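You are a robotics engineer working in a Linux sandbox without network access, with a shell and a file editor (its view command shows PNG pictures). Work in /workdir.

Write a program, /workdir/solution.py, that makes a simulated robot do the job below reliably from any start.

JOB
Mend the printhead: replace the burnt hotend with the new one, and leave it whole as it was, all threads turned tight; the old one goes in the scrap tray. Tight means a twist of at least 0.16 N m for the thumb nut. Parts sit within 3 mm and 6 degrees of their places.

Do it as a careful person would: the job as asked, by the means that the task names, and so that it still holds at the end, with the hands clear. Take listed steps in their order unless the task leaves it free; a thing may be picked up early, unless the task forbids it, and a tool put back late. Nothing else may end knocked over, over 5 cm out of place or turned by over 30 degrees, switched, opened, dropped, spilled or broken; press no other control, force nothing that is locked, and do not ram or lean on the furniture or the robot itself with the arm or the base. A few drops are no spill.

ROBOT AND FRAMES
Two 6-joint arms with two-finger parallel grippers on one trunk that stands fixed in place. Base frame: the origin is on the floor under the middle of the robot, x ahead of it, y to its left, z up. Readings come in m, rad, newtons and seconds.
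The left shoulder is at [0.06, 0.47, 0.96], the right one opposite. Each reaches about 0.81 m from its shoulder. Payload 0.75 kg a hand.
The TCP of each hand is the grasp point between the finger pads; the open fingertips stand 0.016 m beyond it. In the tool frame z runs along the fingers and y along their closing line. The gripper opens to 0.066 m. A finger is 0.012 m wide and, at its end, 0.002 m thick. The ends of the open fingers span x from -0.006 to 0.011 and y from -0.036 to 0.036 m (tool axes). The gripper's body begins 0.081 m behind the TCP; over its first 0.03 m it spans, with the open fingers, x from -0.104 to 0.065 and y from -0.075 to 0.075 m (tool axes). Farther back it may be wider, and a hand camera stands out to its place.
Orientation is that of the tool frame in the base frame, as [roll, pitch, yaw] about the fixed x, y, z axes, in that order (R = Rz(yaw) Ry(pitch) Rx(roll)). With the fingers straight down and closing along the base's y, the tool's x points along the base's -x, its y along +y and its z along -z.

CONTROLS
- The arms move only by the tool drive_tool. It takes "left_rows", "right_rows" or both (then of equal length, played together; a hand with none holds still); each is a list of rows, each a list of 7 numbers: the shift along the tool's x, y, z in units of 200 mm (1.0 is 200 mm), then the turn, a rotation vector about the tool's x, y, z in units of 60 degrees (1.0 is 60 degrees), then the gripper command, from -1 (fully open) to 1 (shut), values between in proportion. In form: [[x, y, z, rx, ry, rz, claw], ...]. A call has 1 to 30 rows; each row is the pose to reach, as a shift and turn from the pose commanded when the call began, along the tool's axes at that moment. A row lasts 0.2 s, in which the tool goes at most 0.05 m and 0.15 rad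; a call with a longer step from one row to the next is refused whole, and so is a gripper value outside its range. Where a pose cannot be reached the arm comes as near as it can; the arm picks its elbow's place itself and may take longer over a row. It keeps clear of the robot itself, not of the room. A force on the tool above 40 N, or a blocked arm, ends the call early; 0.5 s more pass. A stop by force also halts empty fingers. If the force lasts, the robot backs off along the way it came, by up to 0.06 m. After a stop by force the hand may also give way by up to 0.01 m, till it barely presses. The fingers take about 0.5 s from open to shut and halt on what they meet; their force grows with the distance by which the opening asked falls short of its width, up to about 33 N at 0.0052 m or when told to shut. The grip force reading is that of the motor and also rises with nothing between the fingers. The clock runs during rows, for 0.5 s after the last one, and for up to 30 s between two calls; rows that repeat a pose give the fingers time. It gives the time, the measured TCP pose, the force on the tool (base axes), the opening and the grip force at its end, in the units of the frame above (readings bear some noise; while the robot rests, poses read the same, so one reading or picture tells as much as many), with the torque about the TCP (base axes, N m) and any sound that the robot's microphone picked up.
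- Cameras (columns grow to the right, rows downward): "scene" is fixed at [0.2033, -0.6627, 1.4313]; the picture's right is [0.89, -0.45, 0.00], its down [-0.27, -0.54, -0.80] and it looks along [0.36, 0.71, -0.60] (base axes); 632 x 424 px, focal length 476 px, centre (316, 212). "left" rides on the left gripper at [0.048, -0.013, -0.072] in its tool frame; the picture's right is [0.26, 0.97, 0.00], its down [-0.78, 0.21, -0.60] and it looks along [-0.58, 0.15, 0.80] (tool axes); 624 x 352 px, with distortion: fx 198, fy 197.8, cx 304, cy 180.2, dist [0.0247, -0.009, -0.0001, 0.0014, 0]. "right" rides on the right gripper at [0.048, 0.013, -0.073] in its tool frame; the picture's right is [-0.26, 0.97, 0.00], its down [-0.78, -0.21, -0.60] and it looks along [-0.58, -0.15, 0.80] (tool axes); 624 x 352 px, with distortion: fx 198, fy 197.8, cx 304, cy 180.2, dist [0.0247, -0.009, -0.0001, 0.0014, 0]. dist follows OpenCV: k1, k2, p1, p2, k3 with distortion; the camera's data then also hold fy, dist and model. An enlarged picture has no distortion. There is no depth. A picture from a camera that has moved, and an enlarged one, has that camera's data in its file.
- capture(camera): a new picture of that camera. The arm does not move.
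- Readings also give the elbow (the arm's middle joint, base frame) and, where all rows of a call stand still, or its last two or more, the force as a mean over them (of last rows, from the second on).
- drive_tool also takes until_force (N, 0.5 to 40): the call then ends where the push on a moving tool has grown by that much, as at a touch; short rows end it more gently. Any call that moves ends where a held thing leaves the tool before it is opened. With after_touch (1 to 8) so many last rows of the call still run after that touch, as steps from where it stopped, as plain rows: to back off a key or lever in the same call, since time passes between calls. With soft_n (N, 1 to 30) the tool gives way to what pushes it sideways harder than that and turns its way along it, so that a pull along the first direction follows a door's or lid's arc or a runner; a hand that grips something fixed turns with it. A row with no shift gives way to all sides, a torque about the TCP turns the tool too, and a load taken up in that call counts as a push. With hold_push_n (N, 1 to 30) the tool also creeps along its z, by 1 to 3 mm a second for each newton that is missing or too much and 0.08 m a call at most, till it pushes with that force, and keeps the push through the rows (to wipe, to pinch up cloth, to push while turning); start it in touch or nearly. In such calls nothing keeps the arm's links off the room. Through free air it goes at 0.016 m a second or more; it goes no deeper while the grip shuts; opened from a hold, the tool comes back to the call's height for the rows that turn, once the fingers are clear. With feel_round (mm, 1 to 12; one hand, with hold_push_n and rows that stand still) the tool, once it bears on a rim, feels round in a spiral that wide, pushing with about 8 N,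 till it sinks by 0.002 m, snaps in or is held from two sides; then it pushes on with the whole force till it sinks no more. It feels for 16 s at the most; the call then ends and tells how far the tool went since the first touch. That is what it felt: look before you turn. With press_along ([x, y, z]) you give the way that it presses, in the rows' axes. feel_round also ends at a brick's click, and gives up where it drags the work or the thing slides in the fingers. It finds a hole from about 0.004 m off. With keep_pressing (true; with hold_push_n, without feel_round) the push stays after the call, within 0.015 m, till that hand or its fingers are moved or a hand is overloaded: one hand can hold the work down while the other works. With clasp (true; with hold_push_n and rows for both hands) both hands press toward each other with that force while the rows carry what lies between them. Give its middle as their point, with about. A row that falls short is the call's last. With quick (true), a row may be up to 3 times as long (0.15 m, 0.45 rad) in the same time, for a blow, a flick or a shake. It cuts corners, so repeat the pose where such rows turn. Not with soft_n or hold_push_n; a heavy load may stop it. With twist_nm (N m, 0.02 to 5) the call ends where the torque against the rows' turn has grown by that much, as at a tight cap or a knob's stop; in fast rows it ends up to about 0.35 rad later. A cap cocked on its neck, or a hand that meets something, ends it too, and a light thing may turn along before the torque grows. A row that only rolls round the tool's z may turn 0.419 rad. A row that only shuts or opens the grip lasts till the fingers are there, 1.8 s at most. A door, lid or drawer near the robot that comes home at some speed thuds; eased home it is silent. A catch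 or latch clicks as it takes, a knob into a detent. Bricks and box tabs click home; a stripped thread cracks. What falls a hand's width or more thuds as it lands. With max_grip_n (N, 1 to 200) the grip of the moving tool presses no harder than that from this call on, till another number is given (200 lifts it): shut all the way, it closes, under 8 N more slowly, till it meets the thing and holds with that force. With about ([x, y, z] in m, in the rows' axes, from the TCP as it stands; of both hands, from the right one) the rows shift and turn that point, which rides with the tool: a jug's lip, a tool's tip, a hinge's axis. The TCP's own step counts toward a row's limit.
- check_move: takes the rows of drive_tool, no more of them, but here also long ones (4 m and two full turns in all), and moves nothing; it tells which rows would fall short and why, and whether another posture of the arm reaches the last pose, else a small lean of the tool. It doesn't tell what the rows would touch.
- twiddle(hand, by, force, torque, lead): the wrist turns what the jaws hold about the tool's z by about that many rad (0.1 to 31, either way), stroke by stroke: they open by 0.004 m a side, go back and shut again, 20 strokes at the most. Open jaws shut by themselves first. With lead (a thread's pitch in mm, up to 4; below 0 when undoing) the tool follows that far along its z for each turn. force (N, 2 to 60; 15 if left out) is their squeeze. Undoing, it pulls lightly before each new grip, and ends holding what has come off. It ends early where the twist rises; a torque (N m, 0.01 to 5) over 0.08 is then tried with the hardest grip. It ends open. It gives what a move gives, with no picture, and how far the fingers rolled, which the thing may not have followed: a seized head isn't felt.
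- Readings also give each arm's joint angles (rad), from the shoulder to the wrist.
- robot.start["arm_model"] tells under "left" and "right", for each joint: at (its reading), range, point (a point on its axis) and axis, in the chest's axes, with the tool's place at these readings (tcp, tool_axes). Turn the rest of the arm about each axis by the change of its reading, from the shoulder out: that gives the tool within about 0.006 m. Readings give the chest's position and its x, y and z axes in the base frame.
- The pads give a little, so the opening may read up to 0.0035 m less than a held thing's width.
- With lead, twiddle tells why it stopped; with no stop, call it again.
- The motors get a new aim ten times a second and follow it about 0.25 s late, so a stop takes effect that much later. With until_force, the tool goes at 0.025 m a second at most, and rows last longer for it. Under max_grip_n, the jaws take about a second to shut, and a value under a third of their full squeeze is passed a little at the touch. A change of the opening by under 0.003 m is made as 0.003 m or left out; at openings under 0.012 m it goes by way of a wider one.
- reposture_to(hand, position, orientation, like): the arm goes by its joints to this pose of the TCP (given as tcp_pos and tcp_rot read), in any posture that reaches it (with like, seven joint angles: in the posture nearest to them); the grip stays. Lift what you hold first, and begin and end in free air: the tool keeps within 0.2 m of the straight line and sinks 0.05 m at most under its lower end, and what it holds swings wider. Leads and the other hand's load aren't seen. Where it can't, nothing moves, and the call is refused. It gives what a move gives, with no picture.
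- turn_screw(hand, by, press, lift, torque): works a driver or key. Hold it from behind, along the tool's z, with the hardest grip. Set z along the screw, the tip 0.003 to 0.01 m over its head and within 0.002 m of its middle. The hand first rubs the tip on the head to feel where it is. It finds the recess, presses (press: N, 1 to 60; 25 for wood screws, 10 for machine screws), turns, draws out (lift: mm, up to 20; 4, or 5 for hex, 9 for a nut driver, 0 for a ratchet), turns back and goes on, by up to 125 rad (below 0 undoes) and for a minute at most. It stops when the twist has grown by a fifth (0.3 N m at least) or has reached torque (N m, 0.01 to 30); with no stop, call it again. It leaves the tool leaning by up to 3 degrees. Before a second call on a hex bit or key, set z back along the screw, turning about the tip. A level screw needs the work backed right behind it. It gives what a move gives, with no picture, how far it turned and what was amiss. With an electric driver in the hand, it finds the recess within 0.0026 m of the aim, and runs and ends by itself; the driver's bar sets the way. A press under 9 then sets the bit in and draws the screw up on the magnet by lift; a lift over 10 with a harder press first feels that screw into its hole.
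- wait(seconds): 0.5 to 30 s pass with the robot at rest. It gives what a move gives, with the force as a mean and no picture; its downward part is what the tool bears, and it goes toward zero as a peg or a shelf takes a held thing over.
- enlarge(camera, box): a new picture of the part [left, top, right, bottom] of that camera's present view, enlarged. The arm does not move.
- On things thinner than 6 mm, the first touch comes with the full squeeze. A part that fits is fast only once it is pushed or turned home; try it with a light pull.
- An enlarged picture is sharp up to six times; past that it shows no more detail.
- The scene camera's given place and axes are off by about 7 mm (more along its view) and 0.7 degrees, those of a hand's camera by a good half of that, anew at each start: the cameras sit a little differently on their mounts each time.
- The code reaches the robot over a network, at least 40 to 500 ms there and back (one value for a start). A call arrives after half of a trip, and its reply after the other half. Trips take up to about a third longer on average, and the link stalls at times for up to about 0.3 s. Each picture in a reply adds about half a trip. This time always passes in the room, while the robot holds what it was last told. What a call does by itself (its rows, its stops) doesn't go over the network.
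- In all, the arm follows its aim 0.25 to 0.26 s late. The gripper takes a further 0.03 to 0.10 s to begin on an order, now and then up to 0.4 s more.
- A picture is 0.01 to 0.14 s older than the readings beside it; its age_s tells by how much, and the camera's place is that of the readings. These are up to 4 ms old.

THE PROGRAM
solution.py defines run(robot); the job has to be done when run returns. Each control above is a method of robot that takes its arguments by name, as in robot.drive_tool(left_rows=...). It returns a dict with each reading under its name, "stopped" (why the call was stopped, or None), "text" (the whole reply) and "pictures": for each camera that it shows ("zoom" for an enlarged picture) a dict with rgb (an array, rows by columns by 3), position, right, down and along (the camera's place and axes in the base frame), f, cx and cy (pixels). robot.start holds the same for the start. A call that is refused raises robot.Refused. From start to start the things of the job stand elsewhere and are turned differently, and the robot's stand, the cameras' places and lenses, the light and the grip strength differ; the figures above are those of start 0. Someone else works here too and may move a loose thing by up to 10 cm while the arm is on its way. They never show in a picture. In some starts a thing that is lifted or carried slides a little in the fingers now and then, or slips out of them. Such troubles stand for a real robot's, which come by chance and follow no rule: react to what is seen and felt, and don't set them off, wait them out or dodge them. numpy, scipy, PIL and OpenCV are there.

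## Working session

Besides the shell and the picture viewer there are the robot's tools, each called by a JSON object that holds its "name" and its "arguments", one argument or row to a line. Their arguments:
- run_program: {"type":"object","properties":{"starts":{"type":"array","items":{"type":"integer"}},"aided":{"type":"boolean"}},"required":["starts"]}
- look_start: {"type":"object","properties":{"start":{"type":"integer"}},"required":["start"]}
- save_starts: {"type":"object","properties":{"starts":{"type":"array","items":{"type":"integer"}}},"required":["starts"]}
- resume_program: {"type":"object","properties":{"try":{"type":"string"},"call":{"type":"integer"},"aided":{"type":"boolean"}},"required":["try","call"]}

Start 0 reads:
time: 0.0
left_tcp_pos: [0.3253, 0.4887, 1.0144]
left_tcp_rot: [3.142, -0.009, -3.14]
left_wrist_force: [-0.1, 0.6, 0.3]
left_wrist_torque: [0.01, 0.03, -0.03]
left_opening: 0.0659
left_grip_force: 0.1
left_joint angles: [-0.07, -0.288, 0.0, 2.028, 0.0, 1.41, -0.07]
left_elbow: [0.032, 0.4678, 1.2649]
right_tcp_pos: [0.2855, 0.0471, 0.9731]
right_tcp_rot: [-3.129, -0.005, -3.14]
right_wrist_force: [0.5, -1.0, 0.2]
right_wrist_torque: [0.04, 0.0, 0.01]
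right_opening: 0.0659
right_grip_force: 0.1
right_joint angles: [1.159, 0.981, 0.0, 0.265, 0.0, 1.908, 1.157]
right_elbow: [0.173, -0.211, 1.0771]
chest position: [-0.0001, 0.0, 0.96]
chest axes: [[1.0, 0.0, 0.0], [0.0, 1.0, 0.0], [0.0, 0.0, 1.0]]
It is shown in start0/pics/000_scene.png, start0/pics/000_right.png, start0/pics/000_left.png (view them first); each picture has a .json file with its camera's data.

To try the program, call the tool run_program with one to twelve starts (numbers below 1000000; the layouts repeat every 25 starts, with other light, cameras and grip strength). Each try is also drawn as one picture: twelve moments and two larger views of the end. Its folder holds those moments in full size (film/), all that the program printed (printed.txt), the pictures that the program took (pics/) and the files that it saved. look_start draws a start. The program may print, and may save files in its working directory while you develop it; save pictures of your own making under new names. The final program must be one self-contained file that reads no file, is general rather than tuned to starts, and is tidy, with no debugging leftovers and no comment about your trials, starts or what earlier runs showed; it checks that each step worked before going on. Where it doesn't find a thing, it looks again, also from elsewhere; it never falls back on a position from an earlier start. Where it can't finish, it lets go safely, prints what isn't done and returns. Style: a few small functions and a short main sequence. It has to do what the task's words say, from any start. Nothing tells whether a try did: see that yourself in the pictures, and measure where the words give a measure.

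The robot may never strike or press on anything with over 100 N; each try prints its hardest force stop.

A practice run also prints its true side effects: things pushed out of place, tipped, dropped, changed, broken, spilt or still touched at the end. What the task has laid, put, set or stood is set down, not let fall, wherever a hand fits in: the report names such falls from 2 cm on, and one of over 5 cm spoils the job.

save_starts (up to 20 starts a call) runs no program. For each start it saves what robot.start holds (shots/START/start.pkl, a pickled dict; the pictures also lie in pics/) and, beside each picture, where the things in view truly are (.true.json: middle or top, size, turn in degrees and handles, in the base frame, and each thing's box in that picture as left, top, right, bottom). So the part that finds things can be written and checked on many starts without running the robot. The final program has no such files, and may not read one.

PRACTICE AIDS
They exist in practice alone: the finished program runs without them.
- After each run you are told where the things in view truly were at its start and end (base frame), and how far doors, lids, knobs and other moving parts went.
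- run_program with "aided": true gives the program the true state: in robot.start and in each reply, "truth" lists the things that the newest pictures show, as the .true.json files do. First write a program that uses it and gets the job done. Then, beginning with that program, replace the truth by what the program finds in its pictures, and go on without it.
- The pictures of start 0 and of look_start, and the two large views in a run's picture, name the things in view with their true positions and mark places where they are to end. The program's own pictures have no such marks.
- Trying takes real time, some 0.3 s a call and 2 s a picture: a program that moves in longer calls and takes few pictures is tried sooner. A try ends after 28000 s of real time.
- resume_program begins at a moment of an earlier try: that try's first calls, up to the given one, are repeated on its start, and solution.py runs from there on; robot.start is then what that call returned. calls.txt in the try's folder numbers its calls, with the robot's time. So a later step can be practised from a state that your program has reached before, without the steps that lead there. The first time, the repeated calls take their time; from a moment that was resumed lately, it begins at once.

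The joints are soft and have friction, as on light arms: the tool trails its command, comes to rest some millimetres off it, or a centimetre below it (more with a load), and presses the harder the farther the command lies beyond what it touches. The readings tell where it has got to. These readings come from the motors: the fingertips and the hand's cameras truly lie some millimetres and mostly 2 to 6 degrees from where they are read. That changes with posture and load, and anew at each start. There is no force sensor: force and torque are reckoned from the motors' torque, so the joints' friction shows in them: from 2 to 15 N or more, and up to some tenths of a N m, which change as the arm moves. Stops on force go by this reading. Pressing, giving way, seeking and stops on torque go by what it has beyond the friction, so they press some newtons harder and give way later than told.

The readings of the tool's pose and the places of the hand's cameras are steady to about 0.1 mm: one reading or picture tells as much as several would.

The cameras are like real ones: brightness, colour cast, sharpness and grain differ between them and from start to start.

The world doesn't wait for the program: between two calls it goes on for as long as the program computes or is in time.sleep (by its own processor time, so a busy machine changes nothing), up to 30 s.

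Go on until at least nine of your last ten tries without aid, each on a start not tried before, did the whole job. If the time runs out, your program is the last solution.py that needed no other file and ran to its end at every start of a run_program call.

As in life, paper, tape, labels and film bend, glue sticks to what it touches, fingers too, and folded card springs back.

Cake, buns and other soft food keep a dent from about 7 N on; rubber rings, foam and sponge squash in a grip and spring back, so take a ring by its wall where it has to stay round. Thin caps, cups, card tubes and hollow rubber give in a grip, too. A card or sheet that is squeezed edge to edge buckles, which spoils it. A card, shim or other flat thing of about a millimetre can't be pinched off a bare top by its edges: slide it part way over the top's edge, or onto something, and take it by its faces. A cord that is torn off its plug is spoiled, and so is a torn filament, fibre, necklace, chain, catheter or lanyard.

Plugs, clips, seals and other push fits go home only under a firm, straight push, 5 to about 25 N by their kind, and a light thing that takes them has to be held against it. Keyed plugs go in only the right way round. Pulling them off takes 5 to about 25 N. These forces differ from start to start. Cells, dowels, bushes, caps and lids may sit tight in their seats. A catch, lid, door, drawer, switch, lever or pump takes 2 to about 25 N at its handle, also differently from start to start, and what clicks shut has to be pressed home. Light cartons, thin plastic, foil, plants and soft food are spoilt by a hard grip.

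```bash
cd /workdir; ls -laR . | head -50; for f in start0/pics/*.json; do echo $f; cat $f; echo; done; nproc; python3 -V
```

```text
.:
total 16
drwxr-xr-x  4 agent agent 4096 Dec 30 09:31 .
drwxr-xr-x 22 root  root  4096 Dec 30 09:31 ..
drwxr-xr-x  2 agent agent 4096 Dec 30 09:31 pics
drwxr-xr-x  3 agent agent 4096 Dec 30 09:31 start0

./pics:
total 8
drwxr-xr-x 2 agent agent 4096 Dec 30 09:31 .
drwxr-xr-x 4 agent agent 4096 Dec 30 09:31 ..

./start0:
total 12
drwxr-xr-x 3 agent agent 4096 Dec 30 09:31 .
drwxr-xr-x 4 agent agent 4096 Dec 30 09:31 ..
drwxr-xr-x 2 agent agent 4096 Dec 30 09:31 pics

./start0/pics:
total 1020
drwxr-xr-x 2 agent agent   4096 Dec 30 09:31 .
drwxr-xr-x 3 agent agent   4096 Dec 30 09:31 ..
-rw-r--r-- 1 agent agent    276 Jan  1  1970 000_left.json
-rw-r--r-- 1 agent agent 295415 Jan  1  1970 000_left.png
-rw-r--r-- 1 agent agent    275 Jan  1  1970 000_right.json
-rw-r--r-- 1 agent agent 296603 Jan  1  1970 000_right.png
-rw-r--r-- 1 agent agent    199 Jan  1  1970 000_scene.json
-rw-r--r-- 1 agent agent 424507 Jan  1  1970 000_scene.png
start0/pics/000_left.json
{"position": [0.2767, 0.4762, 1.0861], "right": [-0.2597, 0.9657, 0.0017], "down": [0.7795, 0.2086, 0.5908], "along": [0.5701, 0.1547, -0.8069], "f": 198.0, "cx": 304.0, "cy": 180.2, "fy": 197.8, "dist": [0.0247, -0.009, -0.0001, 0.0014, 0], "model": "radial", "age_s": 0.028}
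start0/pics/000_right.json
{"position": [0.2376, 0.0615, 1.0468], "right": [0.2522, 0.9676, -0.0126], "down": [0.7792, -0.1953, 0.5955], "along": [0.5738, -0.16, -0.8032], "f": 198.0, "cx": 304.0, "cy": 180.2, "fy": 197.8, "dist": [0.0247, -0.009, -0.0001, 0.0014, 0], "model": "radial", "age_s": 0.03}
start0/pics/000_scene.json
{"position": [0.2033, -0.6627, 1.4313], "right": [0.8927, -0.4506, 0.0], "down": [-0.2724, -0.5397, -0.7966], "along": [0.3589, 0.7112, -0.6045], "f": 475.9, "cx": 316.0, "cy": 212.0, "age_s": 0.121}
2
Python 3.13.15
```

View /workdir/start0/pics/000_scene.png

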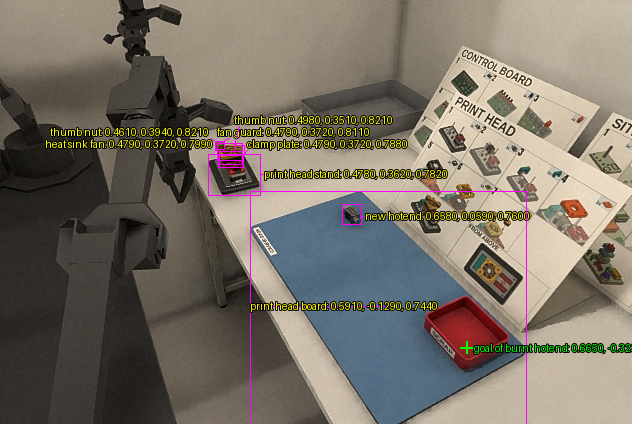

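View /workdir/start0/pics/000_right.png

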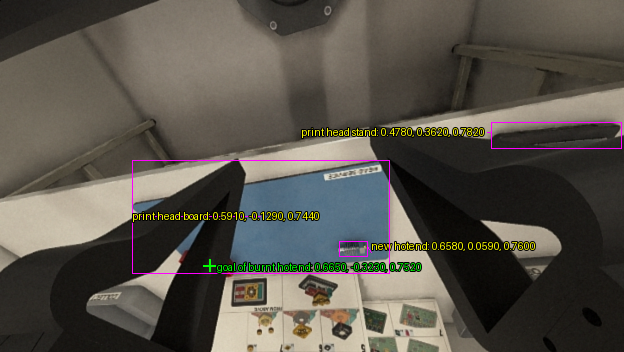

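View /workdir/start0/pics/000_left.png

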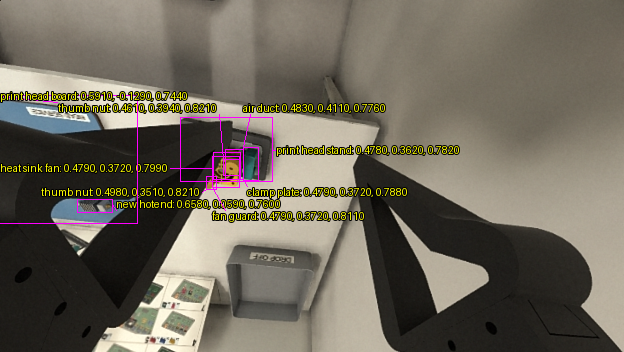

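{"name": "save_starts", "arguments": {
  "starts": [0,1,2,3,4,5,6,7,8,9,10,11,12]
}}

```text
shots/0: start.pkl, pics/000_scene.true.json, pics/000_right.true.json, pics/000_left.true.json
shots/1: start.pkl, pics/000_scene.true.json, pics/000_right.true.json, pics/000_left.true.json
shots/2: start.pkl, pics/000_scene.true.json, pics/000_right.true.json, pics/000_left.true.json
shots/3: start.pkl, pics/000_scene.true.json, pics/000_right.true.json, pics/000_left.true.json
shots/4: start.pkl, pics/000_scene.true.json, pics/000_right.true.json, pics/000_left.true.json
shots/5: start.pkl, pics/000_scene.true.json, pics/000_right.true.json, pics/000_left.true.json
shots/6: start.pkl, pics/000_scene.true.json, pics/000_right.true.json, pics/000_left.true.json
shots/7: start.pkl, pics/000_scene.true.json, pics/000_right.true.json, pics/000_left.true.json
shots/8: start.pkl, pics/000_scene.true.json, pics/000_right.true.json, pics/000_left.true.json
shots/9: start.pkl, pics/000_scene.true.json, pics/000_right.true.json, pics/000_left.true.json
shots/10: start.pkl, pics/000_scene.true.json, pics/000_right.true.json, pics/000_left.true.json
shots/11: start.pkl, pics/000_scene.true.json, pics/000_right.true.json, pics/000_left.true.json
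shots/12: start.pkl, pics/000_scene.true.json, pics/000_right.true.json, pics/000_left.true.json
```

{"name": "look_start", "arguments": {
  "start": 1
}}

```text
time: 0.0
left_tcp_pos: [0.3958, 0.3832, 1.105]
left_tcp_rot: [3.138, -0.007, -3.142]
left_wrist_force: [-0.8, 0.0, -1.0]
left_wrist_torque: [0.04, 0.0, 0.02]
left_opening: 0.0659
left_grip_force: 0.1
left_joint angles: [0.253, -0.026, 0.0, 1.454, -0.002, 1.723, 0.251]
left_elbow: [0.1102, 0.457, 1.2609]
right_tcp_pos: [0.2885, 0.0257, 0.9725]
right_tcp_rot: [-3.126, -0.007, 3.141]
right_wrist_force: [-0.8, 0.0, 0.0]
right_wrist_torque: [0.01, -0.02, -0.01]
right_opening: 0.0659
right_grip_force: 0.1
right_joint angles: [1.14, 0.77, 0.0, 0.674, 0.0, 1.714, 1.138]
right_elbow: [0.1649, -0.2421, 1.1339]
chest position: [0.0, 0.0001, 0.9599]
chest axes: [[1.0, 0.0, 0.0], [0.0, 1.0, 0.0], [0.0, 0.0, 1.0]]
pictures: runs/002_start1/pics/000_scene.png, runs/002_start1/pics/000_right.png, runs/002_start1/pics/000_left.png
```

```bash
cd /workdir; ls -R shots/0 runs; for f in shots/0/pics/*.true.json; do echo $f; cat $f; echo; done; python3 -c "
import pickle
s=pickle.load(open('shots/0/start.pkl','rb'))
for k,v in s.items():
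    if k=='pictures':
        for c,p in v.items(): print(c,{a:(b.shape if a=='rgb' else b) for a,b in p.items()})
    else: print(k,repr(v))
"
```

```text
runs:
002_start1

runs/002_start1:
pics

runs/002_start1/pics:
000_left.json
000_left.png
000_right.json
000_right.png
000_scene.json
000_scene.png

shots/0:
pics
start.pkl

shots/0/pics:
000_left.json
000_left.png
000_left.true.json
000_right.json
000_right.png
000_right.true.json
000_scene.json
000_scene.png
000_scene.true.json
shots/0/pics/000_left.true.json
{"time_s": 0.0, "things": [{"name": "print head stand", "centre": [0.478, 0.362, 0.782], "size": [0.16, 0.1, 0.085], "yaw": -95.0, "tilt": 0, "foot_top_z": [0.74, 0.825], "box": [180, 117, 272, 181]}, {"name": "new hotend", "centre": [0.658, 0.059, 0.76], "size": [0.024, 0.024, 0.066], "yaw": 93.0, "tilt": 90, "foot_top_z": [0.748, 0.772], "box": [77, 199, 112, 212]}, {"name": "clamp plate", "centre": [0.479, 0.372, 0.788], "size": [0.054, 0.054, 0.008], "yaw": -95.0, "tilt": 0, "foot_top_z": [0.784, 0.792], "box": [225, 149, 243, 179]}, {"name": "heat sink fan", "centre": [0.479, 0.372, 0.799], "size": [0.05, 0.05, 0.015], "yaw": -95.0, "tilt": 0, "foot_top_z": [0.792, 0.807], "box": [213, 152, 240, 179]}, {"name": "fan guard", "centre": [0.479, 0.372, 0.811], "size": [0.054, 0.054, 0.008], "yaw": -95.0, "tilt": 0, "foot_top_z": [0.807, 0.815], "box": [212, 156, 239, 187]}, {"name": "air duct", "centre": [0.483, 0.411, 0.776], "size": [0.018, 0.052, 0.031], "yaw": -95.0, "tilt": 0, "foot_top_z": [0.76, 0.791], "box": [243, 147, 258, 180]}, {"name": "thumb nut", "centre": [0.498, 0.351, 0.821], "size": [0.024, 0.024, 0.013], "yaw": -95.0, "tilt": 0, "foot_top_z": [0.815, 0.828], "box": [206, 176, 216, 189]}, {"name": "thumb nut", "centre": [0.461, 0.394, 0.821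], "size": [0.024, 0.024, 0.013], "yaw": -95.0, "tilt": 0, "foot_top_z": [0.815, 0.828], "box": [223, 159, 240, 175]}, {"name": "scrap tray", "top": [0.665, -0.323, 0.752], "size": [0.1, 0.09], "yaw": -89.0}, {"name": "print head board", "centre": [0.591, -0.129, 0.744], "size": [0.54, 0.3, 0.008], "yaw": -89.0, "tilt": 0, "foot_top_z": [0.74, 0.748], "box": [-22, 95, 137, 223]}]}
shots/0/pics/000_right.true.json
{"time_s": 0.0, "things": [{"name": "print head stand", "centre": [0.478, 0.362, 0.782], "size": [0.16, 0.1, 0.085], "yaw": -95.0, "tilt": 0, "foot_top_z": [0.74, 0.825], "box": [491, 122, 621, 148]}, {"name": "new hotend", "centre": [0.658, 0.059, 0.76], "size": [0.024, 0.024, 0.066], "yaw": 93.0, "tilt": 90, "foot_top_z": [0.748, 0.772], "box": [339, 241, 367, 256]}, {"name": "clamp plate", "centre": [0.479, 0.372, 0.788], "size": [0.054, 0.054, 0.008], "yaw": -95.0, "tilt": 0, "foot_top_z": [0.784, 0.792]}, {"name": "heat sink fan", "centre": [0.479, 0.372, 0.799], "size": [0.05, 0.05, 0.015], "yaw": -95.0, "tilt": 0, "foot_top_z": [0.792, 0.807]}, {"name": "fan guard", "centre": [0.479, 0.372, 0.811], "size": [0.054, 0.054, 0.008], "yaw": -95.0, "tilt": 0, "foot_top_z": [0.807, 0.815]}, {"name": "air duct", "centre": [0.483, 0.411, 0.776], "size": [0.018, 0.052, 0.031], "yaw": -95.0, "tilt": 0, "foot_top_z": [0.76, 0.791]}, {"name": "thumb nut", "centre": [0.498, 0.351, 0.821], "size": [0.024, 0.024, 0.013], "yaw": -95.0, "tilt": 0, "foot_top_z": [0.815, 0.828]}, {"name": "thumb nut", "centre": [0.461, 0.394, 0.821], "size": [0.024, 0.024, 0.013], "yaw": -95.0, "tilt": 0, "foot_top_z": [0.815, 0.828]}, {"name": "scrap tray", "top": [0.665, -0.323, 0.752], "size": [0.1, 0.09], "yaw": -89.0}, {"name": "print head board", "centre": [0.591, -0.129, 0.744], "size":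 [0.54, 0.3, 0.008], "yaw": -89.0, "tilt": 0, "foot_top_z": [0.74, 0.748], "box": [132, 160, 389, 273]}]}
shots/0/pics/000_scene.true.json
{"time_s": 0.0, "things": [{"name": "print head stand", "centre": [0.478, 0.362, 0.782], "size": [0.16, 0.1, 0.085], "yaw": -95.0, "tilt": 0, "foot_top_z": [0.74, 0.825], "box": [208, 154, 260, 195]}, {"name": "new hotend", "centre": [0.658, 0.059, 0.76], "size": [0.024, 0.024, 0.066], "yaw": 93.0, "tilt": 90, "foot_top_z": [0.748, 0.772], "box": [342, 204, 361, 224]}, {"name": "clamp plate", "centre": [0.479, 0.372, 0.788], "size": [0.054, 0.054, 0.008], "yaw": -95.0, "tilt": 0, "foot_top_z": [0.784, 0.792], "box": [218, 155, 243, 167]}, {"name": "heat sink fan", "centre": [0.479, 0.372, 0.799], "size": [0.05, 0.05, 0.015], "yaw": -95.0, "tilt": 0, "foot_top_z": [0.792, 0.807], "box": [219, 151, 242, 164]}, {"name": "fan guard", "centre": [0.479, 0.372, 0.811], "size": [0.054, 0.054, 0.008], "yaw": -95.0, "tilt": 0, "foot_top_z": [0.807, 0.815], "box": [217, 143, 242, 160]}, {"name": "air duct", "centre": [0.483, 0.411, 0.776], "size": [0.018, 0.052, 0.031], "yaw": -95.0, "tilt": 0, "foot_top_z": [0.76, 0.791]}, {"name": "thumb nut", "centre": [0.498, 0.351, 0.821], "size": [0.024, 0.024, 0.013], "yaw": -95.0, "tilt": 0, "foot_top_z": [0.815, 0.828], "box": [234, 145, 244, 154]}, {"name": "thumb nut", "centre": [0.461, 0.394, 0.821], "size": [0.024, 0.024, 0.013], "yaw": -95.0, "tilt": 0, "foot_top_z": [0.815, 0.828], "box": [215, 141, 224, 149]}, {"name": "scrap tray", "top": [0.665, -0.323, 0.752], "size": [0.1, 0.09], "yaw": -89.0}, {"name": "print head board", "centre": [0.591, -0.129, 0.744], "size": [0.54, 0.3, 0.008], "yaw": -89.0, "tilt": 0, "foot_top_z": [0.74, 0.748], "box": [250, 191, 526, 424]}]}
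stopped None
text 'time: 0.0\nleft_tcp_pos: [0.3253, 0.4887, 1.0144]\nleft_tcp_rot: [3.142, -0.009, -3.14]\nleft_wrist_force: [-0.1, 0.6, 0.3]\nleft_wrist_torque: [0.01, 0.03, -0.03]\nleft_opening: 0.0659\nleft_grip_force: 0.1\nleft_joint angles: [-0.07, -0.288, 0.0, 2.028, 0.0, 1.41, -0.07]\nleft_elbow: [0.032, 0.4678, 1.2649]\nright_tcp_pos: [0.2855, 0.0471, 0.9731]\nright_tcp_rot: [-3.129, -0.005, -3.14]\nright_wrist_force: [0.5, -1.0, 0.2]\nright_wrist_torque: [0.04, 0.0, 0.01]\nright_opening: 0.0659\nright_grip_force: 0.1\nright_joint angles: [1.159, 0.981, 0.0, 0.265, 0.0, 1.908, 1.157]\nright_elbow: [0.173, -0.211, 1.0771]\nchest position: [-0.0001, 0.0, 0.96]\nchest axes: [[1.0, 0.0, 0.0], [0.0, 1.0, 0.0], [0.0, 0.0, 1.0]]'
time 0.0
left_tcp_pos [0.3253, 0.4887, 1.0144]
left_tcp_rot [3.142, -0.009, -3.14]
left_wrist_force [-0.1, 0.6, 0.3]
left_wrist_torque [0.01, 0.03, -0.03]
left_opening 0.0659
left_grip_force 0.1
left_joint angles [-0.07, -0.288, 0.0, 2.028, 0.0, 1.41, -0.07]
left_elbow [0.032, 0.4678, 1.2649]
right_tcp_pos [0.2855, 0.0471, 0.9731]
right_tcp_rot [-3.129, -0.005, -3.14]
right_wrist_force [0.5, -1.0, 0.2]
right_wrist_torque [0.04, 0.0, 0.01]
right_opening 0.0659
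right_grip_force 0.1
right_joint angles [1.159, 0.981, 0.0, 0.265, 0.0, 1.908, 1.157]
right_elbow [0.173, -0.211, 1.0771]
chest position [-0.0001, 0.0, 0.96]
chest axes [[1.0, 0.0, 0.0], [0.0, 1.0, 0.0], [0.0, 0.0, 1.0]]
scene {'position': array([ 0.2033, -0.6627,  1.4313]), 'right': array([ 0.8927, -0.4506,  0.    ]), 'down': array([-0.2724, -0.5397, -0.7966]), 'along': array([ 0.3589,  0.7112, -0.6045]), 'f': 475.9, 'cx': 316.0, 'cy': 212.0, 'age_s': 0.121, 'rgb': (424, 632, 3)}
right {'position': array([0.2376, 0.0615, 1.0468]), 'right': array([ 0.2522,  0.9676, -0.0126]), 'down': array([ 0.7792, -0.1953,  0.5955]), 'along': array([ 0.5738, -0.16  , -0.8032]), 'f': 198.0, 'cx': 304.0, 'cy': 180.2, 'fy': 197.8, 'dist': array([ 0.0247, -0.009 , -0.0001,  0.0014,  0.    ]), 'model': 'radial', 'age_s': 0.03, 'rgb': (352, 624, 3)}
left {'position': array([0.2767, 0.4762, 1.0861]), 'right': array([-0.2597,  0.9657,  0.0017]), 'down': array([0.7795, 0.2086, 0.5908]), 'along': array([ 0.5701,  0.1547, -0.8069]), 'f': 198.0, 'cx': 304.0, 'cy': 180.2, 'fy': 197.8, 'dist': array([ 0.0247, -0.009 , -0.0001,  0.0014,  0.    ]), 'model': 'radial', 'age_s': 0.028, 'rgb': (352, 624, 3)}
arm_model {'left': {'at': [-0.07051, -0.28815, 0.00017, 2.0279, -0.00035, 1.41092, -0.06929], 'range': [[-3.05433, 3.05433], [-1.81514, 1.22173], [0.0, 0.0], [0.03491, 3.10669], [-3.05433, 3.05433], [-1.8326, 2.19911], [-3.05433, 3.05433]], 'point': [[0.06, 0.47, -0.048], [0.06, 0.47, 0.0], [0.06, 0.47, 0.0], [0.0319, 0.468, 0.3046], [0.2286, 0.4819, 0.2709], [0.3269, 0.4889, 0.2541], [0.326, 0.4888, 0.1494]], 'axis': [[0.0, 0.0, -1.0], [-0.0705, 0.9975, 0.0], [0.0, 0.0, 0.0], [-0.0705, 0.9975, 0.0], [-0.9833, -0.0695, 0.1681], [-0.0705, 0.9975, 0.0003], [0.0091, 0.0004, 1.0]], 'slides': [False, False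, False, False, False, False, False], 'tcp': [0.3252, 0.4888, 0.0544], 'tool_axes': [[-1.0, -0.002, 0.0083], [-0.002, 1.0, -0.0003], [-0.0083, -0.0004, -1.0]]}, 'right': {'at': [1.15942, 0.9807, 0.00017, 0.26616, 0.0007, 1.90834, 1.1568], 'range': [[-3.05433, 3.05433], [-1.81514, 1.22173], [0.0, 0.0], [0.03491, 3.10669], [-3.05433, 3.05433], [-1.8326, 2.19911], [-3.05433, 3.05433]], 'point': [[0.06, -0.47, -0.048], [0.06, -0.47, 0.0], [0.06, -0.47, 0.0], [0.1729, -0.2112, 0.1175], [0.2488, -0.0374, 0.1811], [0.2867, 0.0495, 0.213], [0.286, 0.0482, 0.1082]], 'axis': [[0.0, 0.0, 1.0], [-0.9165, 0.3999, 0.0], [0.0, 0.0, 0.0], [-0.9165, 0.3999, 0.0], [0.3791, 0.8689, 0.3184], [-0.9166, 0.3997, 0.0007], [-0.0061, -0.0121, -0.9999]], 'slides': [False, False, False, False, False, False, False], 'tcp': [0.2855, 0.0471, 0.0132], 'tool_axes': [[-1.0, -0.002, 0.0053], [-0.0021, 0.9999, -0.0121], [-0.0053, -0.0121, -0.9999]]}}
```

View /workdir/runs/002_start1/pics/000_scene.png

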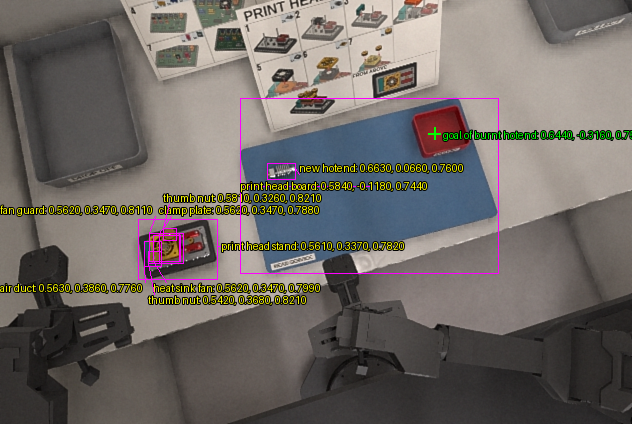

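{"name": "save_starts", "arguments": {
  "starts": [13,14,15,16,17,18,19,20,21,22,23,24]
}}

```text
shots/13: start.pkl, pics/000_scene.true.json, pics/000_right.true.json, pics/000_left.true.json
shots/14: start.pkl, pics/000_scene.true.json, pics/000_right.true.json, pics/000_left.true.json
shots/15: start.pkl, pics/000_scene.true.json, pics/000_right.true.json, pics/000_left.true.json
shots/16: start.pkl, pics/000_scene.true.json, pics/000_right.true.json, pics/000_left.true.json
shots/17: start.pkl, pics/000_scene.true.json, pics/000_right.true.json, pics/000_left.true.json
shots/18: start.pkl, pics/000_scene.true.json, pics/000_right.true.json, pics/000_left.true.json
shots/19: start.pkl, pics/000_scene.true.json, pics/000_right.true.json, pics/000_left.true.json
shots/20: start.pkl, pics/000_scene.true.json, pics/000_right.true.json, pics/000_left.true.json
shots/21: start.pkl, pics/000_scene.true.json, pics/000_right.true.json, pics/000_left.true.json
shots/22: start.pkl, pics/000_scene.true.json, pics/000_right.true.json, pics/000_left.true.json
shots/23: start.pkl, pics/000_scene.true.json, pics/000_right.true.json, pics/000_left.true.json
shots/24: start.pkl, pics/000_scene.true.json, pics/000_right.true.json, pics/000_left.true.json
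```

```bash
cd /workdir; mkdir -p tmp; cat > tmp/ov.py <<'E'
import pickle,json,numpy as np
from PIL import Image
ims=[]
for s in range(25):
    st=pickle.load(open(f'shots/{s}/start.pkl','rb'))
    th={}
    for c in ['scene','left','right']:
        for t in json.load(open(f'shots/{s}/pics/000_{c}.true.json'))['things']:
            th.setdefault(t['name'],[])
            if not any(u.get('centre')==t.get('centre') for u in th[t['name']]): th[t['name']].append(t)
    g=lambda n:(th[n][0].get('centre',th[n][0].get('top')),th[n][0]['yaw']) if n in th else None
    print(s,'stand',g('print head stand'),'new',g('new hotend'),'tray',g('scrap tray'),'board',g('print head board'))
    print('    cam',st['pictures']['scene']['position'],st['pictures']['scene']['f'],st['pictures']['scene']['rgb'].shape,st['pictures']['left']['rgb'].shape,st['pictures']['left']['f'],'L',st['left_tcp_pos'],'R',st['right_tcp_pos'],[k for k in th if k not in('print head stand','new hotend','scrap tray','print head board','clamp plate','heat sink fan','fan guard','air duct','thumb nut')])
    ims.append(Image.fromarray(st['pictures']['scene']['rgb']).resize((632,424)))
for k in range(0,25,9):
    M=Image.new('RGB',(632*3,424*3))
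    for i,im in enumerate(ims[k:k+9]): M.paste(im,(632*(i%3),424*(i//3)))
    M.save(f'tmp/m{k}.png')
E
python3 tmp/ov.py
```

```text
0 stand ([0.478, 0.362, 0.782], -95.0) new ([0.658, 0.059, 0.76], 93.0) tray ([0.665, -0.323, 0.752], -89.0) board ([0.591, -0.129, 0.744], -89.0)
    cam [ 0.2033 -0.6627  1.4313] 475.9 (424, 632, 3) (352, 624, 3) 198.0 L [0.3253, 0.4887, 1.0144] R [0.2855, 0.0471, 0.9731] []
1 stand ([0.561, 0.337, 0.782], -92.0) new ([0.663, 0.066, 0.76], 89.0) tray ([0.644, -0.316, 0.752], -93.0) board ([0.584, -0.118, 0.744], -93.0)
    cam [0.3423 0.0703 1.7888] 468.9 (424, 632, 3) (352, 624, 3) 198.0 L [0.3958, 0.3832, 1.105] R [0.2885, 0.0257, 0.9725] []
2 stand ([0.516, 0.411, 0.782], -83.0) new ([0.657, 0.052, 0.76], 91.0) tray ([0.65, -0.33, 0.752], -91.0) board None
    cam [0.1547 0.46   1.6896] 399.1 (424, 632, 3) (352, 624, 3) 198.0 L [0.3204, 0.4799, 1.0028] R [0.3961, -0.4705, 1.037] ['burnt hotend']
3 stand ([0.494, 0.303, 0.782], -74.0) new ([0.658, 0.059, 0.76], 90.0) tray ([0.648, -0.323, 0.752], -92.0) board ([0.583, -0.126, 0.744], -92.0)
    cam [ 0.3421 -0.6828  1.4437] 436.3 (424, 632, 3) (352, 624, 3) 198.0 L [0.3747, 0.4029, 1.0328] R [0.3531, -0.0166, 0.9734] ['burnt hotend']
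4 stand ([0.461, 0.282, 0.782], -81.0) new ([0.649, 0.051, 0.76], 93.0) tray ([0.655, -0.331, 0.752], -89.0) board ([0.582, -0.137, 0.744], -89.0)
    cam [-0.0033 -0.563   1.9088] 582.5 (424, 632, 3) (352, 624, 3) 198.0 L [0.3218, 0.3754, 1.0168] R [0.352, -0.034, 0.9739] []
5 stand ([0.565, 0.281, 0.782], -99.0) new ([0.663, 0.072, 0.76], 92.0) tray ([0.663, -0.31, 0.752], -90.0) board ([0.593, -0.115, 0.744], -90.0)
    cam [ 0.259  -0.698   1.3314] 479.0 (424, 632, 3) (352, 624, 3) 198.0 L [0.3328, 0.2543, 1.0779] R [0.3521, -0.0292, 0.9736] []
6 stand ([0.501, 0.302, 0.782], -84.0) new ([0.653, 0.049, 0.76], 92.0) tray ([0.651, -0.333, 0.752], -90.0) board ([0.582, -0.138, 0.744], -90.0)
    cam [0.251  0.4378 1.6489] 396.7 (424, 632, 3) (352, 624, 3) 198.0 L [0.3167, 0.2742, 1.087] R [0.2892, 0.015, 0.9735] []
7 stand ([0.578, 0.309, 0.782], -109.0) new ([0.667, 0.101, 0.76], 92.0) tray ([0.665, -0.281, 0.752], -90.0) board ([0.596, -0.086, 0.744], -90.0)
    cam [ 0.2097 -0.6438  1.3517] 516.8 (424, 632, 3) (352, 624, 3) 198.0 L [0.3208, 0.3269, 1.01] R [0.2896, -0.0008, 1.0519] []
8 stand ([0.579, 0.365, 0.782], -66.0) new ([0.644, 0.031, 0.76], 94.0) tray ([0.656, -0.351, 0.752], -88.0) board ([0.58, -0.158, 0.744], -88.0)
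    cam [-0.0141 -0.687   1.1181] 582.5 (424, 632, 3) (352, 624, 3) 198.0 L [0.3564, 0.3416, 1.0969] R [0.2888, 0.021, 0.9728] ['burnt hotend']
9 stand ([0.507, 0.298, 0.782], -127.0) new ([0.664, 0.068, 0.76], 91.0) tray ([0.661, -0.314, 0.752], -90.0) board ([0.592, -0.118, 0.744], -90.0)
    cam [0.2984 0.0861 1.775 ] 413.4 (424, 632, 3) (352, 624, 3) 198.0 L [0.3497, 0.3693, 1.0206] R [0.2892, 0.0159, 0.9736] []
10 stand ([0.533, 0.273, 0.782], -91.0) new ([0.643, 0.034, 0.76], 93.0) tray ([0.652, -0.348, 0.752], -89.0) board ([0.577, -0.155, 0.744], -89.0)
    cam [ 0.2613 -0.7343  1.3504] 485.8 (424, 632, 3) (352, 624, 3) 198.0 L [0.3622, 0.2672, 1.0601] R [0.2859, -0.0484, 1.0562] []
11 stand ([0.517, 0.355, 0.782], -66.0) new ([0.651, 0.047, 0.76], 92.0) tray ([0.654, -0.335, 0.752], -89.0) board ([0.583, -0.141, 0.744], -89.0)
    cam [ 0.1831 -0.8041  1.056 ] 582.5 (424, 632, 3) (352, 624, 3) 198.0 L [0.3859, 0.3801, 1.0425] R [0.2882, 0.0282, 0.9729] ['burnt hotend']
12 stand ([0.467, 0.356, 0.782], -106.0) new ([0.647, 0.059, 0.76], 91.0) tray ([0.644, -0.323, 0.752], -90.0) board ([0.576, -0.127, 0.744], -90.0)
    cam [ 0.1724 -0.6959  1.3603] 492.1 (424, 632, 3) (352, 624, 3) 198.0 L [0.3784, 0.4448, 1.0637] R [0.2861, 0.0446, 0.9727] []
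13 stand ([0.503, 0.291, 0.782], -90.0) new ([0.653, 0.046, 0.76], 91.0) tray ([0.646, -0.336, 0.752], -91.0) board ([0.58, -0.14, 0.744], -91.0)
    cam [0.1463 0.3492 1.6371] 403.5 (424, 632, 3) (352, 624, 3) 198.0 L [0.4189, 0.3635, 1.0912] R [0.3512, -0.0423, 0.9731] []
14 stand ([0.496, 0.305, 0.782], -70.0) new ([0.658, 0.061, 0.76], 93.0) tray ([0.668, -0.321, 0.752], -89.0) board ([0.593, -0.128, 0.744], -89.0)
    cam [ 0.0114 -0.6867  1.1514] 555.7 (424, 632, 3) (352, 624, 3) 198.0 L [0.336, 0.2927, 1.0278] R [0.2883, 0.0247, 0.9734] ['burnt hotend']
15 stand ([0.483, 0.403, 0.782], -55.0) new ([0.648, 0.037, 0.76], 92.0) tray ([0.648, -0.345, 0.752], -90.0) board ([0.578, -0.15, 0.744], -90.0)
    cam [ 0.3154 -0.8105  1.2452] 479.0 (424, 632, 3) (352, 624, 3) 198.0 L [0.3246, 0.3541, 1.0951] R [0.2896, -0.0003, 1.0441] ['burnt hotend']
16 stand ([0.529, 0.385, 0.782], -90.0) new ([0.664, 0.05, 0.76], 92.0) tray ([0.666, -0.332, 0.752], -90.0) board ([0.595, -0.137, 0.744], -90.0)
    cam [ 0.1506 -0.3468  1.668 ] 507.4 (424, 632, 3) (352, 624, 3) 198.0 L [0.3787, 0.3987, 1.06] R [0.3536, 0.0096, 0.9732] []
17 stand ([0.514, 0.286, 0.782], -65.0) new ([0.657, 0.065, 0.76], 93.0) tray ([0.667, -0.317, 0.752], -89.0) board ([0.592, -0.124, 0.744], -89.0)
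    cam [ 0.045  -0.676   1.2052] 582.5 (424, 632, 3) (352, 624, 3) 198.0 L [0.3972, 0.3771, 1.0643] R [0.2898, -0.0118, 1.0507] ['burnt hotend']
18 stand ([0.556, 0.349, 0.782], -118.0) new ([0.645, 0.039, 0.76], 95.0) tray ([0.662, -0.342, 0.752], -87.0) board ([0.583, -0.151, 0.744], -87.0)
    cam [ 0.1163 -0.6144  1.4244] 527.5 (424, 632, 3) (352, 624, 3) 198.0 L [0.3463, 0.3042, 1.0513] R [0.288, 0.0275, 0.9729] []
19 stand ([0.57, 0.381, 0.782], -130.0) new ([0.644, 0.048, 0.76], 93.0) tray ([0.654, -0.334, 0.752], -89.0) board ([0.579, -0.141, 0.744], -89.0)
    cam [ 0.0919 -0.7983  1.769 ] 582.5 (424, 632, 3) (352, 624, 3) 198.0 L [0.292, 0.384, 1.034] R [0.354, -0.0021, 0.9727] []
20 stand ([0.516, 0.284, 0.782], -100.0) new ([0.647, 0.044, 0.76], 92.0) tray ([0.65, -0.338, 0.752], -90.0) board ([0.578, -0.143, 0.744], -90.0)
    cam [ 0.282  -0.7033  1.4126] 461.4 (424, 632, 3) (352, 624, 3) 198.0 L [0.3112, 0.3496, 1.0801] R [0.3538, -0.0148, 0.9736] []
21 stand ([0.583, 0.28, 0.782], -105.0) new ([0.651, 0.061, 0.76], 93.0) tray ([0.659, -0.32, 0.752], -89.0) board ([0.585, -0.127, 0.744], -89.0)
    cam [ 0.1741 -0.6086  1.4087] 513.1 (424, 632, 3) (352, 624, 3) 198.0 L [0.4236, 0.3428, 1.0469] R [0.3536, -0.0168, 0.9946] []
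22 stand ([0.567, 0.366, 0.782], -74.0) new ([0.658, 0.059, 0.76], 90.0) tray ([0.644, -0.323, 0.752], -92.0) board ([0.581, -0.126, 0.744], -92.0)
    cam [ 0.096  -0.7405  1.0608] 582.5 (424, 632, 3) (352, 624, 3) 198.0 L [0.3456, 0.318, 1.0808] R [0.2882, 0.0262, 0.9736] ['burnt hotend']
23 stand ([0.575, 0.448, 0.782], -119.0) new ([0.643, 0.069, 0.76], 93.0) tray ([0.647, -0.313, 0.752], -89.0) board ([0.575, -0.119, 0.744], -89.0)
    cam [ 0.2021 -0.6497  1.4118] 451.2 (424, 632, 3) (352, 624, 3) 198.0 L [0.2855, 0.3632, 1.0882] R [0.2876, 0.0359, 0.9732] []
24 stand ([0.517, 0.344, 0.782], -64.0) new ([0.65, 0.063, 0.76], 91.0) tray ([0.645, -0.319, 0.752], -91.0) board ([0.578, -0.123, 0.744], -91.0)
    cam [ 0.1306 -0.7515  1.1873] 565.2 (424, 632, 3) (352, 624, 3) 198.0 L [0.3475, 0.4322, 1.0815] R [0.2891, 0.0165, 0.9734] ['burnt hotend']
```

View /workdir/tmp/m0.png

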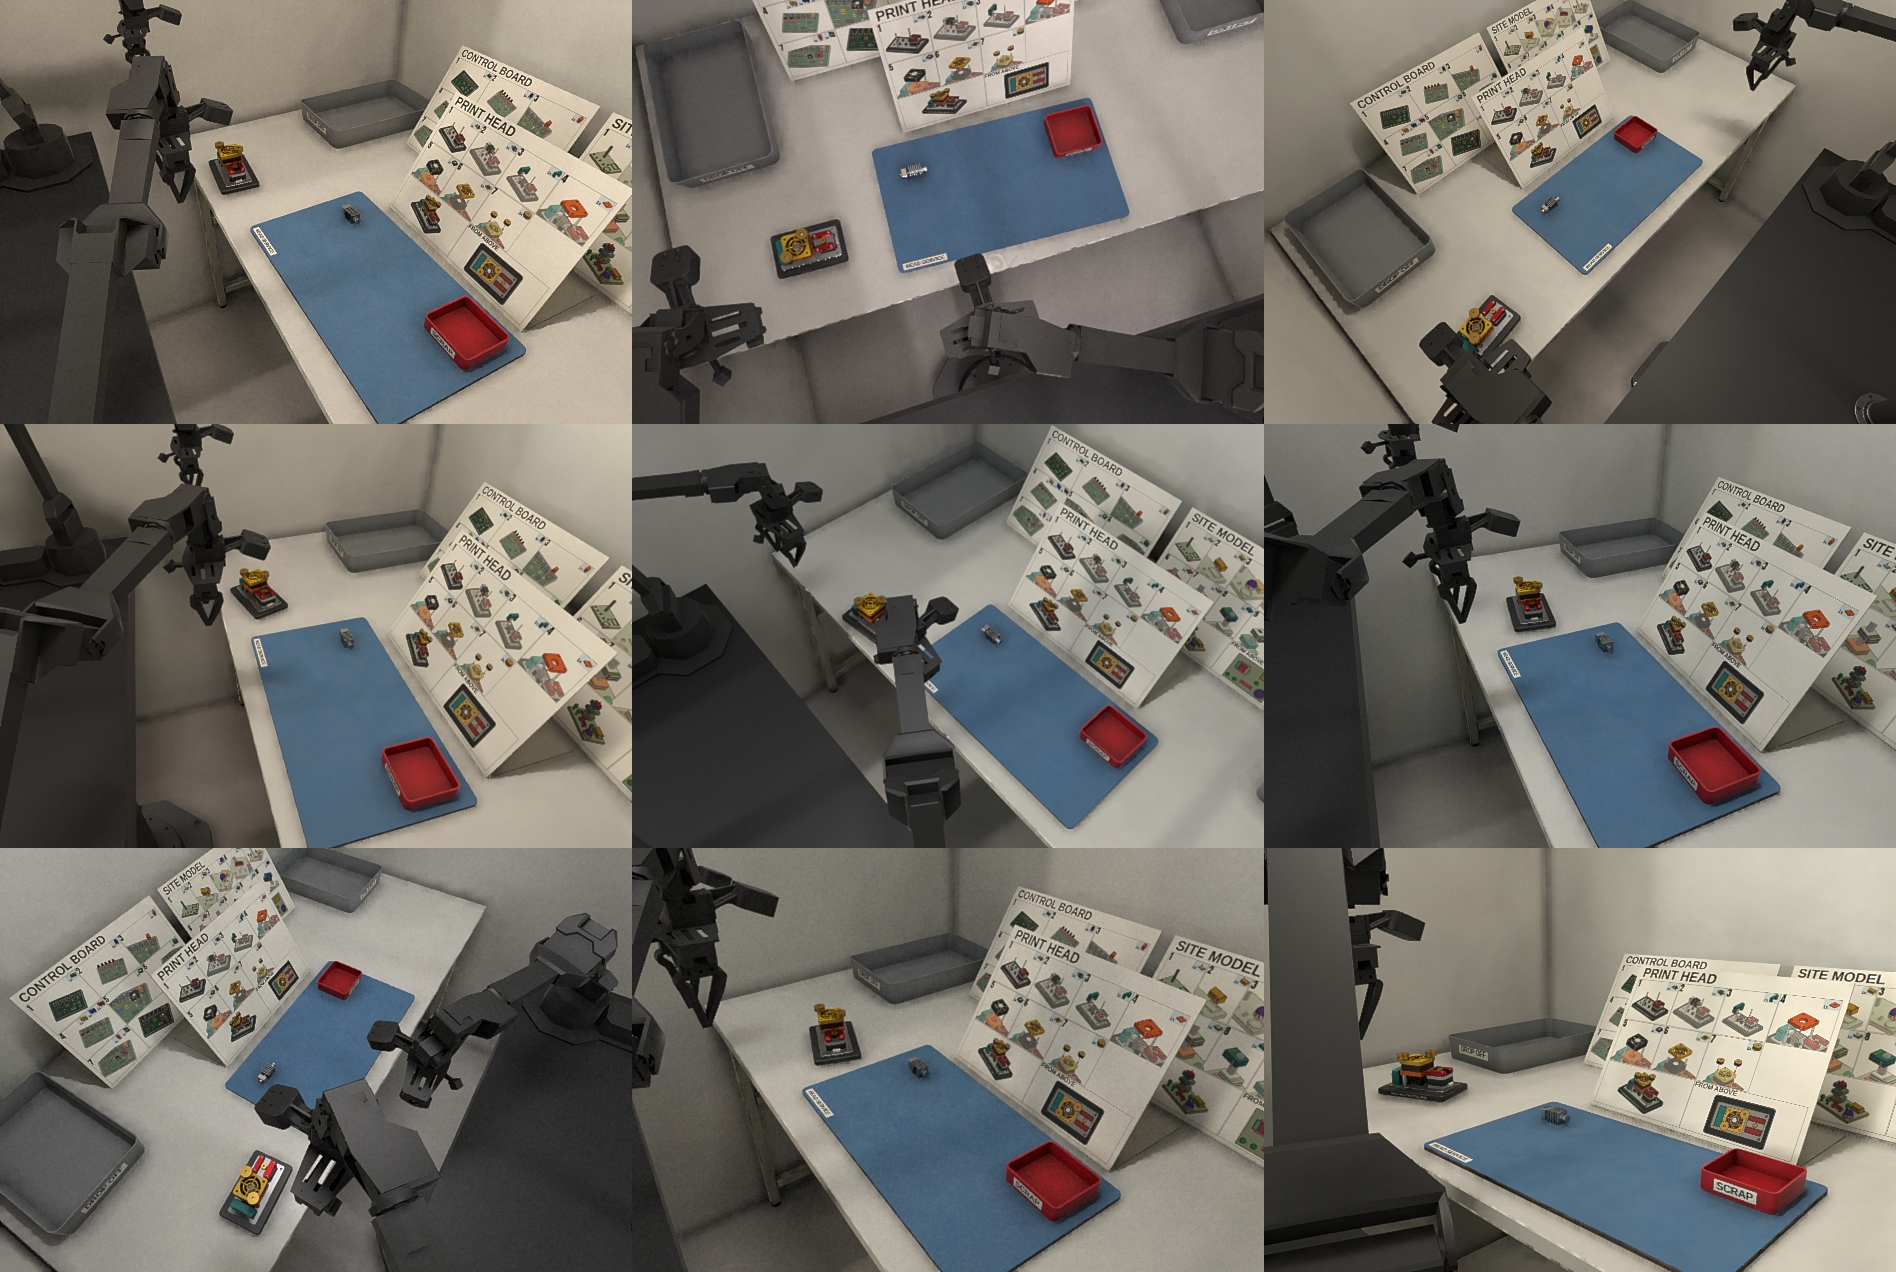

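```bash
cd /workdir; grep -o '{"name": "burnt hotend[^}]*}' shots/{2,3,8}/pics/*.true.json; python3 -c "
import json
for t in json.load(open('shots/3/pics/000_scene.true.json'))['things']: print(t)"
```

```text
shots/2/pics/000_left.true.json:{"name": "burnt hotend", "centre": [0.514, 0.428, 0.772], "size": [0.024, 0.024, 0.066], "yaw": 59.0, "tilt": 90, "foot_top_z": [0.76, 0.784], "box": [249, 168, 269, 186]}
shots/2/pics/000_right.true.json:{"name": "burnt hotend", "centre": [0.514, 0.428, 0.772], "size": [0.024, 0.024, 0.066], "yaw": 59.0, "tilt": 90, "foot_top_z": [0.76, 0.784]}
shots/2/pics/000_scene.true.json:{"name": "burnt hotend", "centre": [0.514, 0.428, 0.772], "size": [0.024, 0.024, 0.066], "yaw": 59.0, "tilt": 90, "foot_top_z": [0.76, 0.784]}
shots/3/pics/000_left.true.json:{"name": "burnt hotend", "centre": [0.489, 0.319, 0.772], "size": [0.024, 0.024, 0.066], "yaw": -32.0, "tilt": 90, "foot_top_z": [0.76, 0.784]}
shots/3/pics/000_right.true.json:{"name": "burnt hotend", "centre": [0.489, 0.319, 0.772], "size": [0.024, 0.024, 0.066], "yaw": -32.0, "tilt": 90, "foot_top_z": [0.76, 0.784], "box": [545, 95, 572, 115]}
shots/3/pics/000_scene.true.json:{"name": "burnt hotend", "centre": [0.489, 0.319, 0.772], "size": [0.024, 0.024, 0.066], "yaw": -32.0, "tilt": 90, "foot_top_z": [0.76, 0.784]}
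shots/8/pics/000_left.true.json:{"name": "burnt hotend", "centre": [0.572, 0.381, 0.772], "size": [0.024, 0.024, 0.066], "yaw": 137.0, "tilt": 90, "foot_top_z": [0.76, 0.784]}
shots/8/pics/000_right.true.json:{"name": "burnt hotend", "centre": [0.572, 0.381, 0.772], "size": [0.024, 0.024, 0.066], "yaw": 137.0, "tilt": 90, "foot_top_z": [0.76, 0.784]}
shots/8/pics/000_scene.true.json:{"name": "burnt hotend", "centre": [0.572, 0.381, 0.772], "size": [0.024, 0.024, 0.066], "yaw": 137.0, "tilt": 90, "foot_top_z": [0.76, 0.784], "box": [143, 227, 163, 237]}
{'name': 'print head stand', 'centre': [0.494, 0.303, 0.782], 'size': [0.16, 0.1, 0.085], 'yaw': -74.0, 'tilt': 0, 'foot_top_z': [0.74, 0.825], 'box': [230, 161, 288, 196]}
{'name': 'new hotend', 'centre': [0.658, 0.059, 0.76], 'size': [0.024, 0.024, 0.066], 'yaw': 90.0, 'tilt': 90, 'foot_top_z': [0.748, 0.772], 'box': [339, 204, 354, 225]}
{'name': 'clamp plate', 'centre': [0.491, 0.312, 0.788], 'size': [0.054, 0.054, 0.008], 'yaw': -74.0, 'tilt': 0, 'foot_top_z': [0.784, 0.792], 'box': [243, 158, 269, 169]}
{'name': 'heat sink fan', 'centre': [0.491, 0.312, 0.799], 'size': [0.05, 0.05, 0.015], 'yaw': -74.0, 'tilt': 0, 'foot_top_z': [0.792, 0.807], 'box': [243, 152, 267, 166]}
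{'name': 'fan guard', 'centre': [0.491, 0.312, 0.811], 'size': [0.054, 0.054, 0.008], 'yaw': -74.0, 'tilt': 0, 'foot_top_z': [0.807, 0.815], 'box': [242, 145, 268, 162]}
{'name': 'air duct', 'centre': [0.48, 0.35, 0.776], 'size': [0.018, 0.052, 0.031], 'yaw': -74.0, 'tilt': 0, 'foot_top_z': [0.76, 0.791], 'box': [239, 154, 245, 167]}
{'name': 'thumb nut', 'centre': [0.516, 0.299, 0.821], 'size': [0.024, 0.024, 0.013], 'yaw': -74.0, 'tilt': 0, 'foot_top_z': [0.815, 0.828], 'box': [260, 146, 269, 154]}
{'name': 'thumb nut', 'centre': [0.466, 0.326, 0.821], 'size': [0.024, 0.024, 0.013], 'yaw': -74.0, 'tilt': 0, 'foot_top_z': [0.815, 0.828], 'box': [240, 144, 249, 152]}
{'name': 'burnt hotend', 'centre': [0.489, 0.319, 0.772], 'size': [0.024, 0.024, 0.066], 'yaw': -32.0, 'tilt': 90, 'foot_top_z': [0.76, 0.784]}
{'name': 'scrap tray', 'top': [0.648, -0.323, 0.752], 'size': [0.1, 0.09], 'yaw': -92.0}
{'name': 'print head board', 'centre': [0.583, -0.126, 0.744], 'size': [0.54, 0.3, 0.008], 'yaw': -92.0, 'tilt': 0, 'foot_top_z': [0.74, 0.748], 'box': [251, 193, 477, 424]}
```

```bash
cd /workdir; cat > solution.py <<'E'
import numpy as np
from PIL import Image
def run(robot):
    k=0
    for box in [[395,125,500,195],[480,130,585,200],[390,165,495,235],[440,170,545,240],[370,215,475,285],[450,230,555,300],[105,185,210,255],[260,240,330,290]]:
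        r=robot.enlarge(camera='scene',box=box)
        p=r['pictures']['zoom']
        print({a:(b.shape if a=='rgb' else b) for a,b in p.items()}, r['time'] if 'time' in r else None, list(r.keys()))
        Image.fromarray(p['rgb']).save(f'z{k}.png'); k+=1
E
```

```text
(no output)
```

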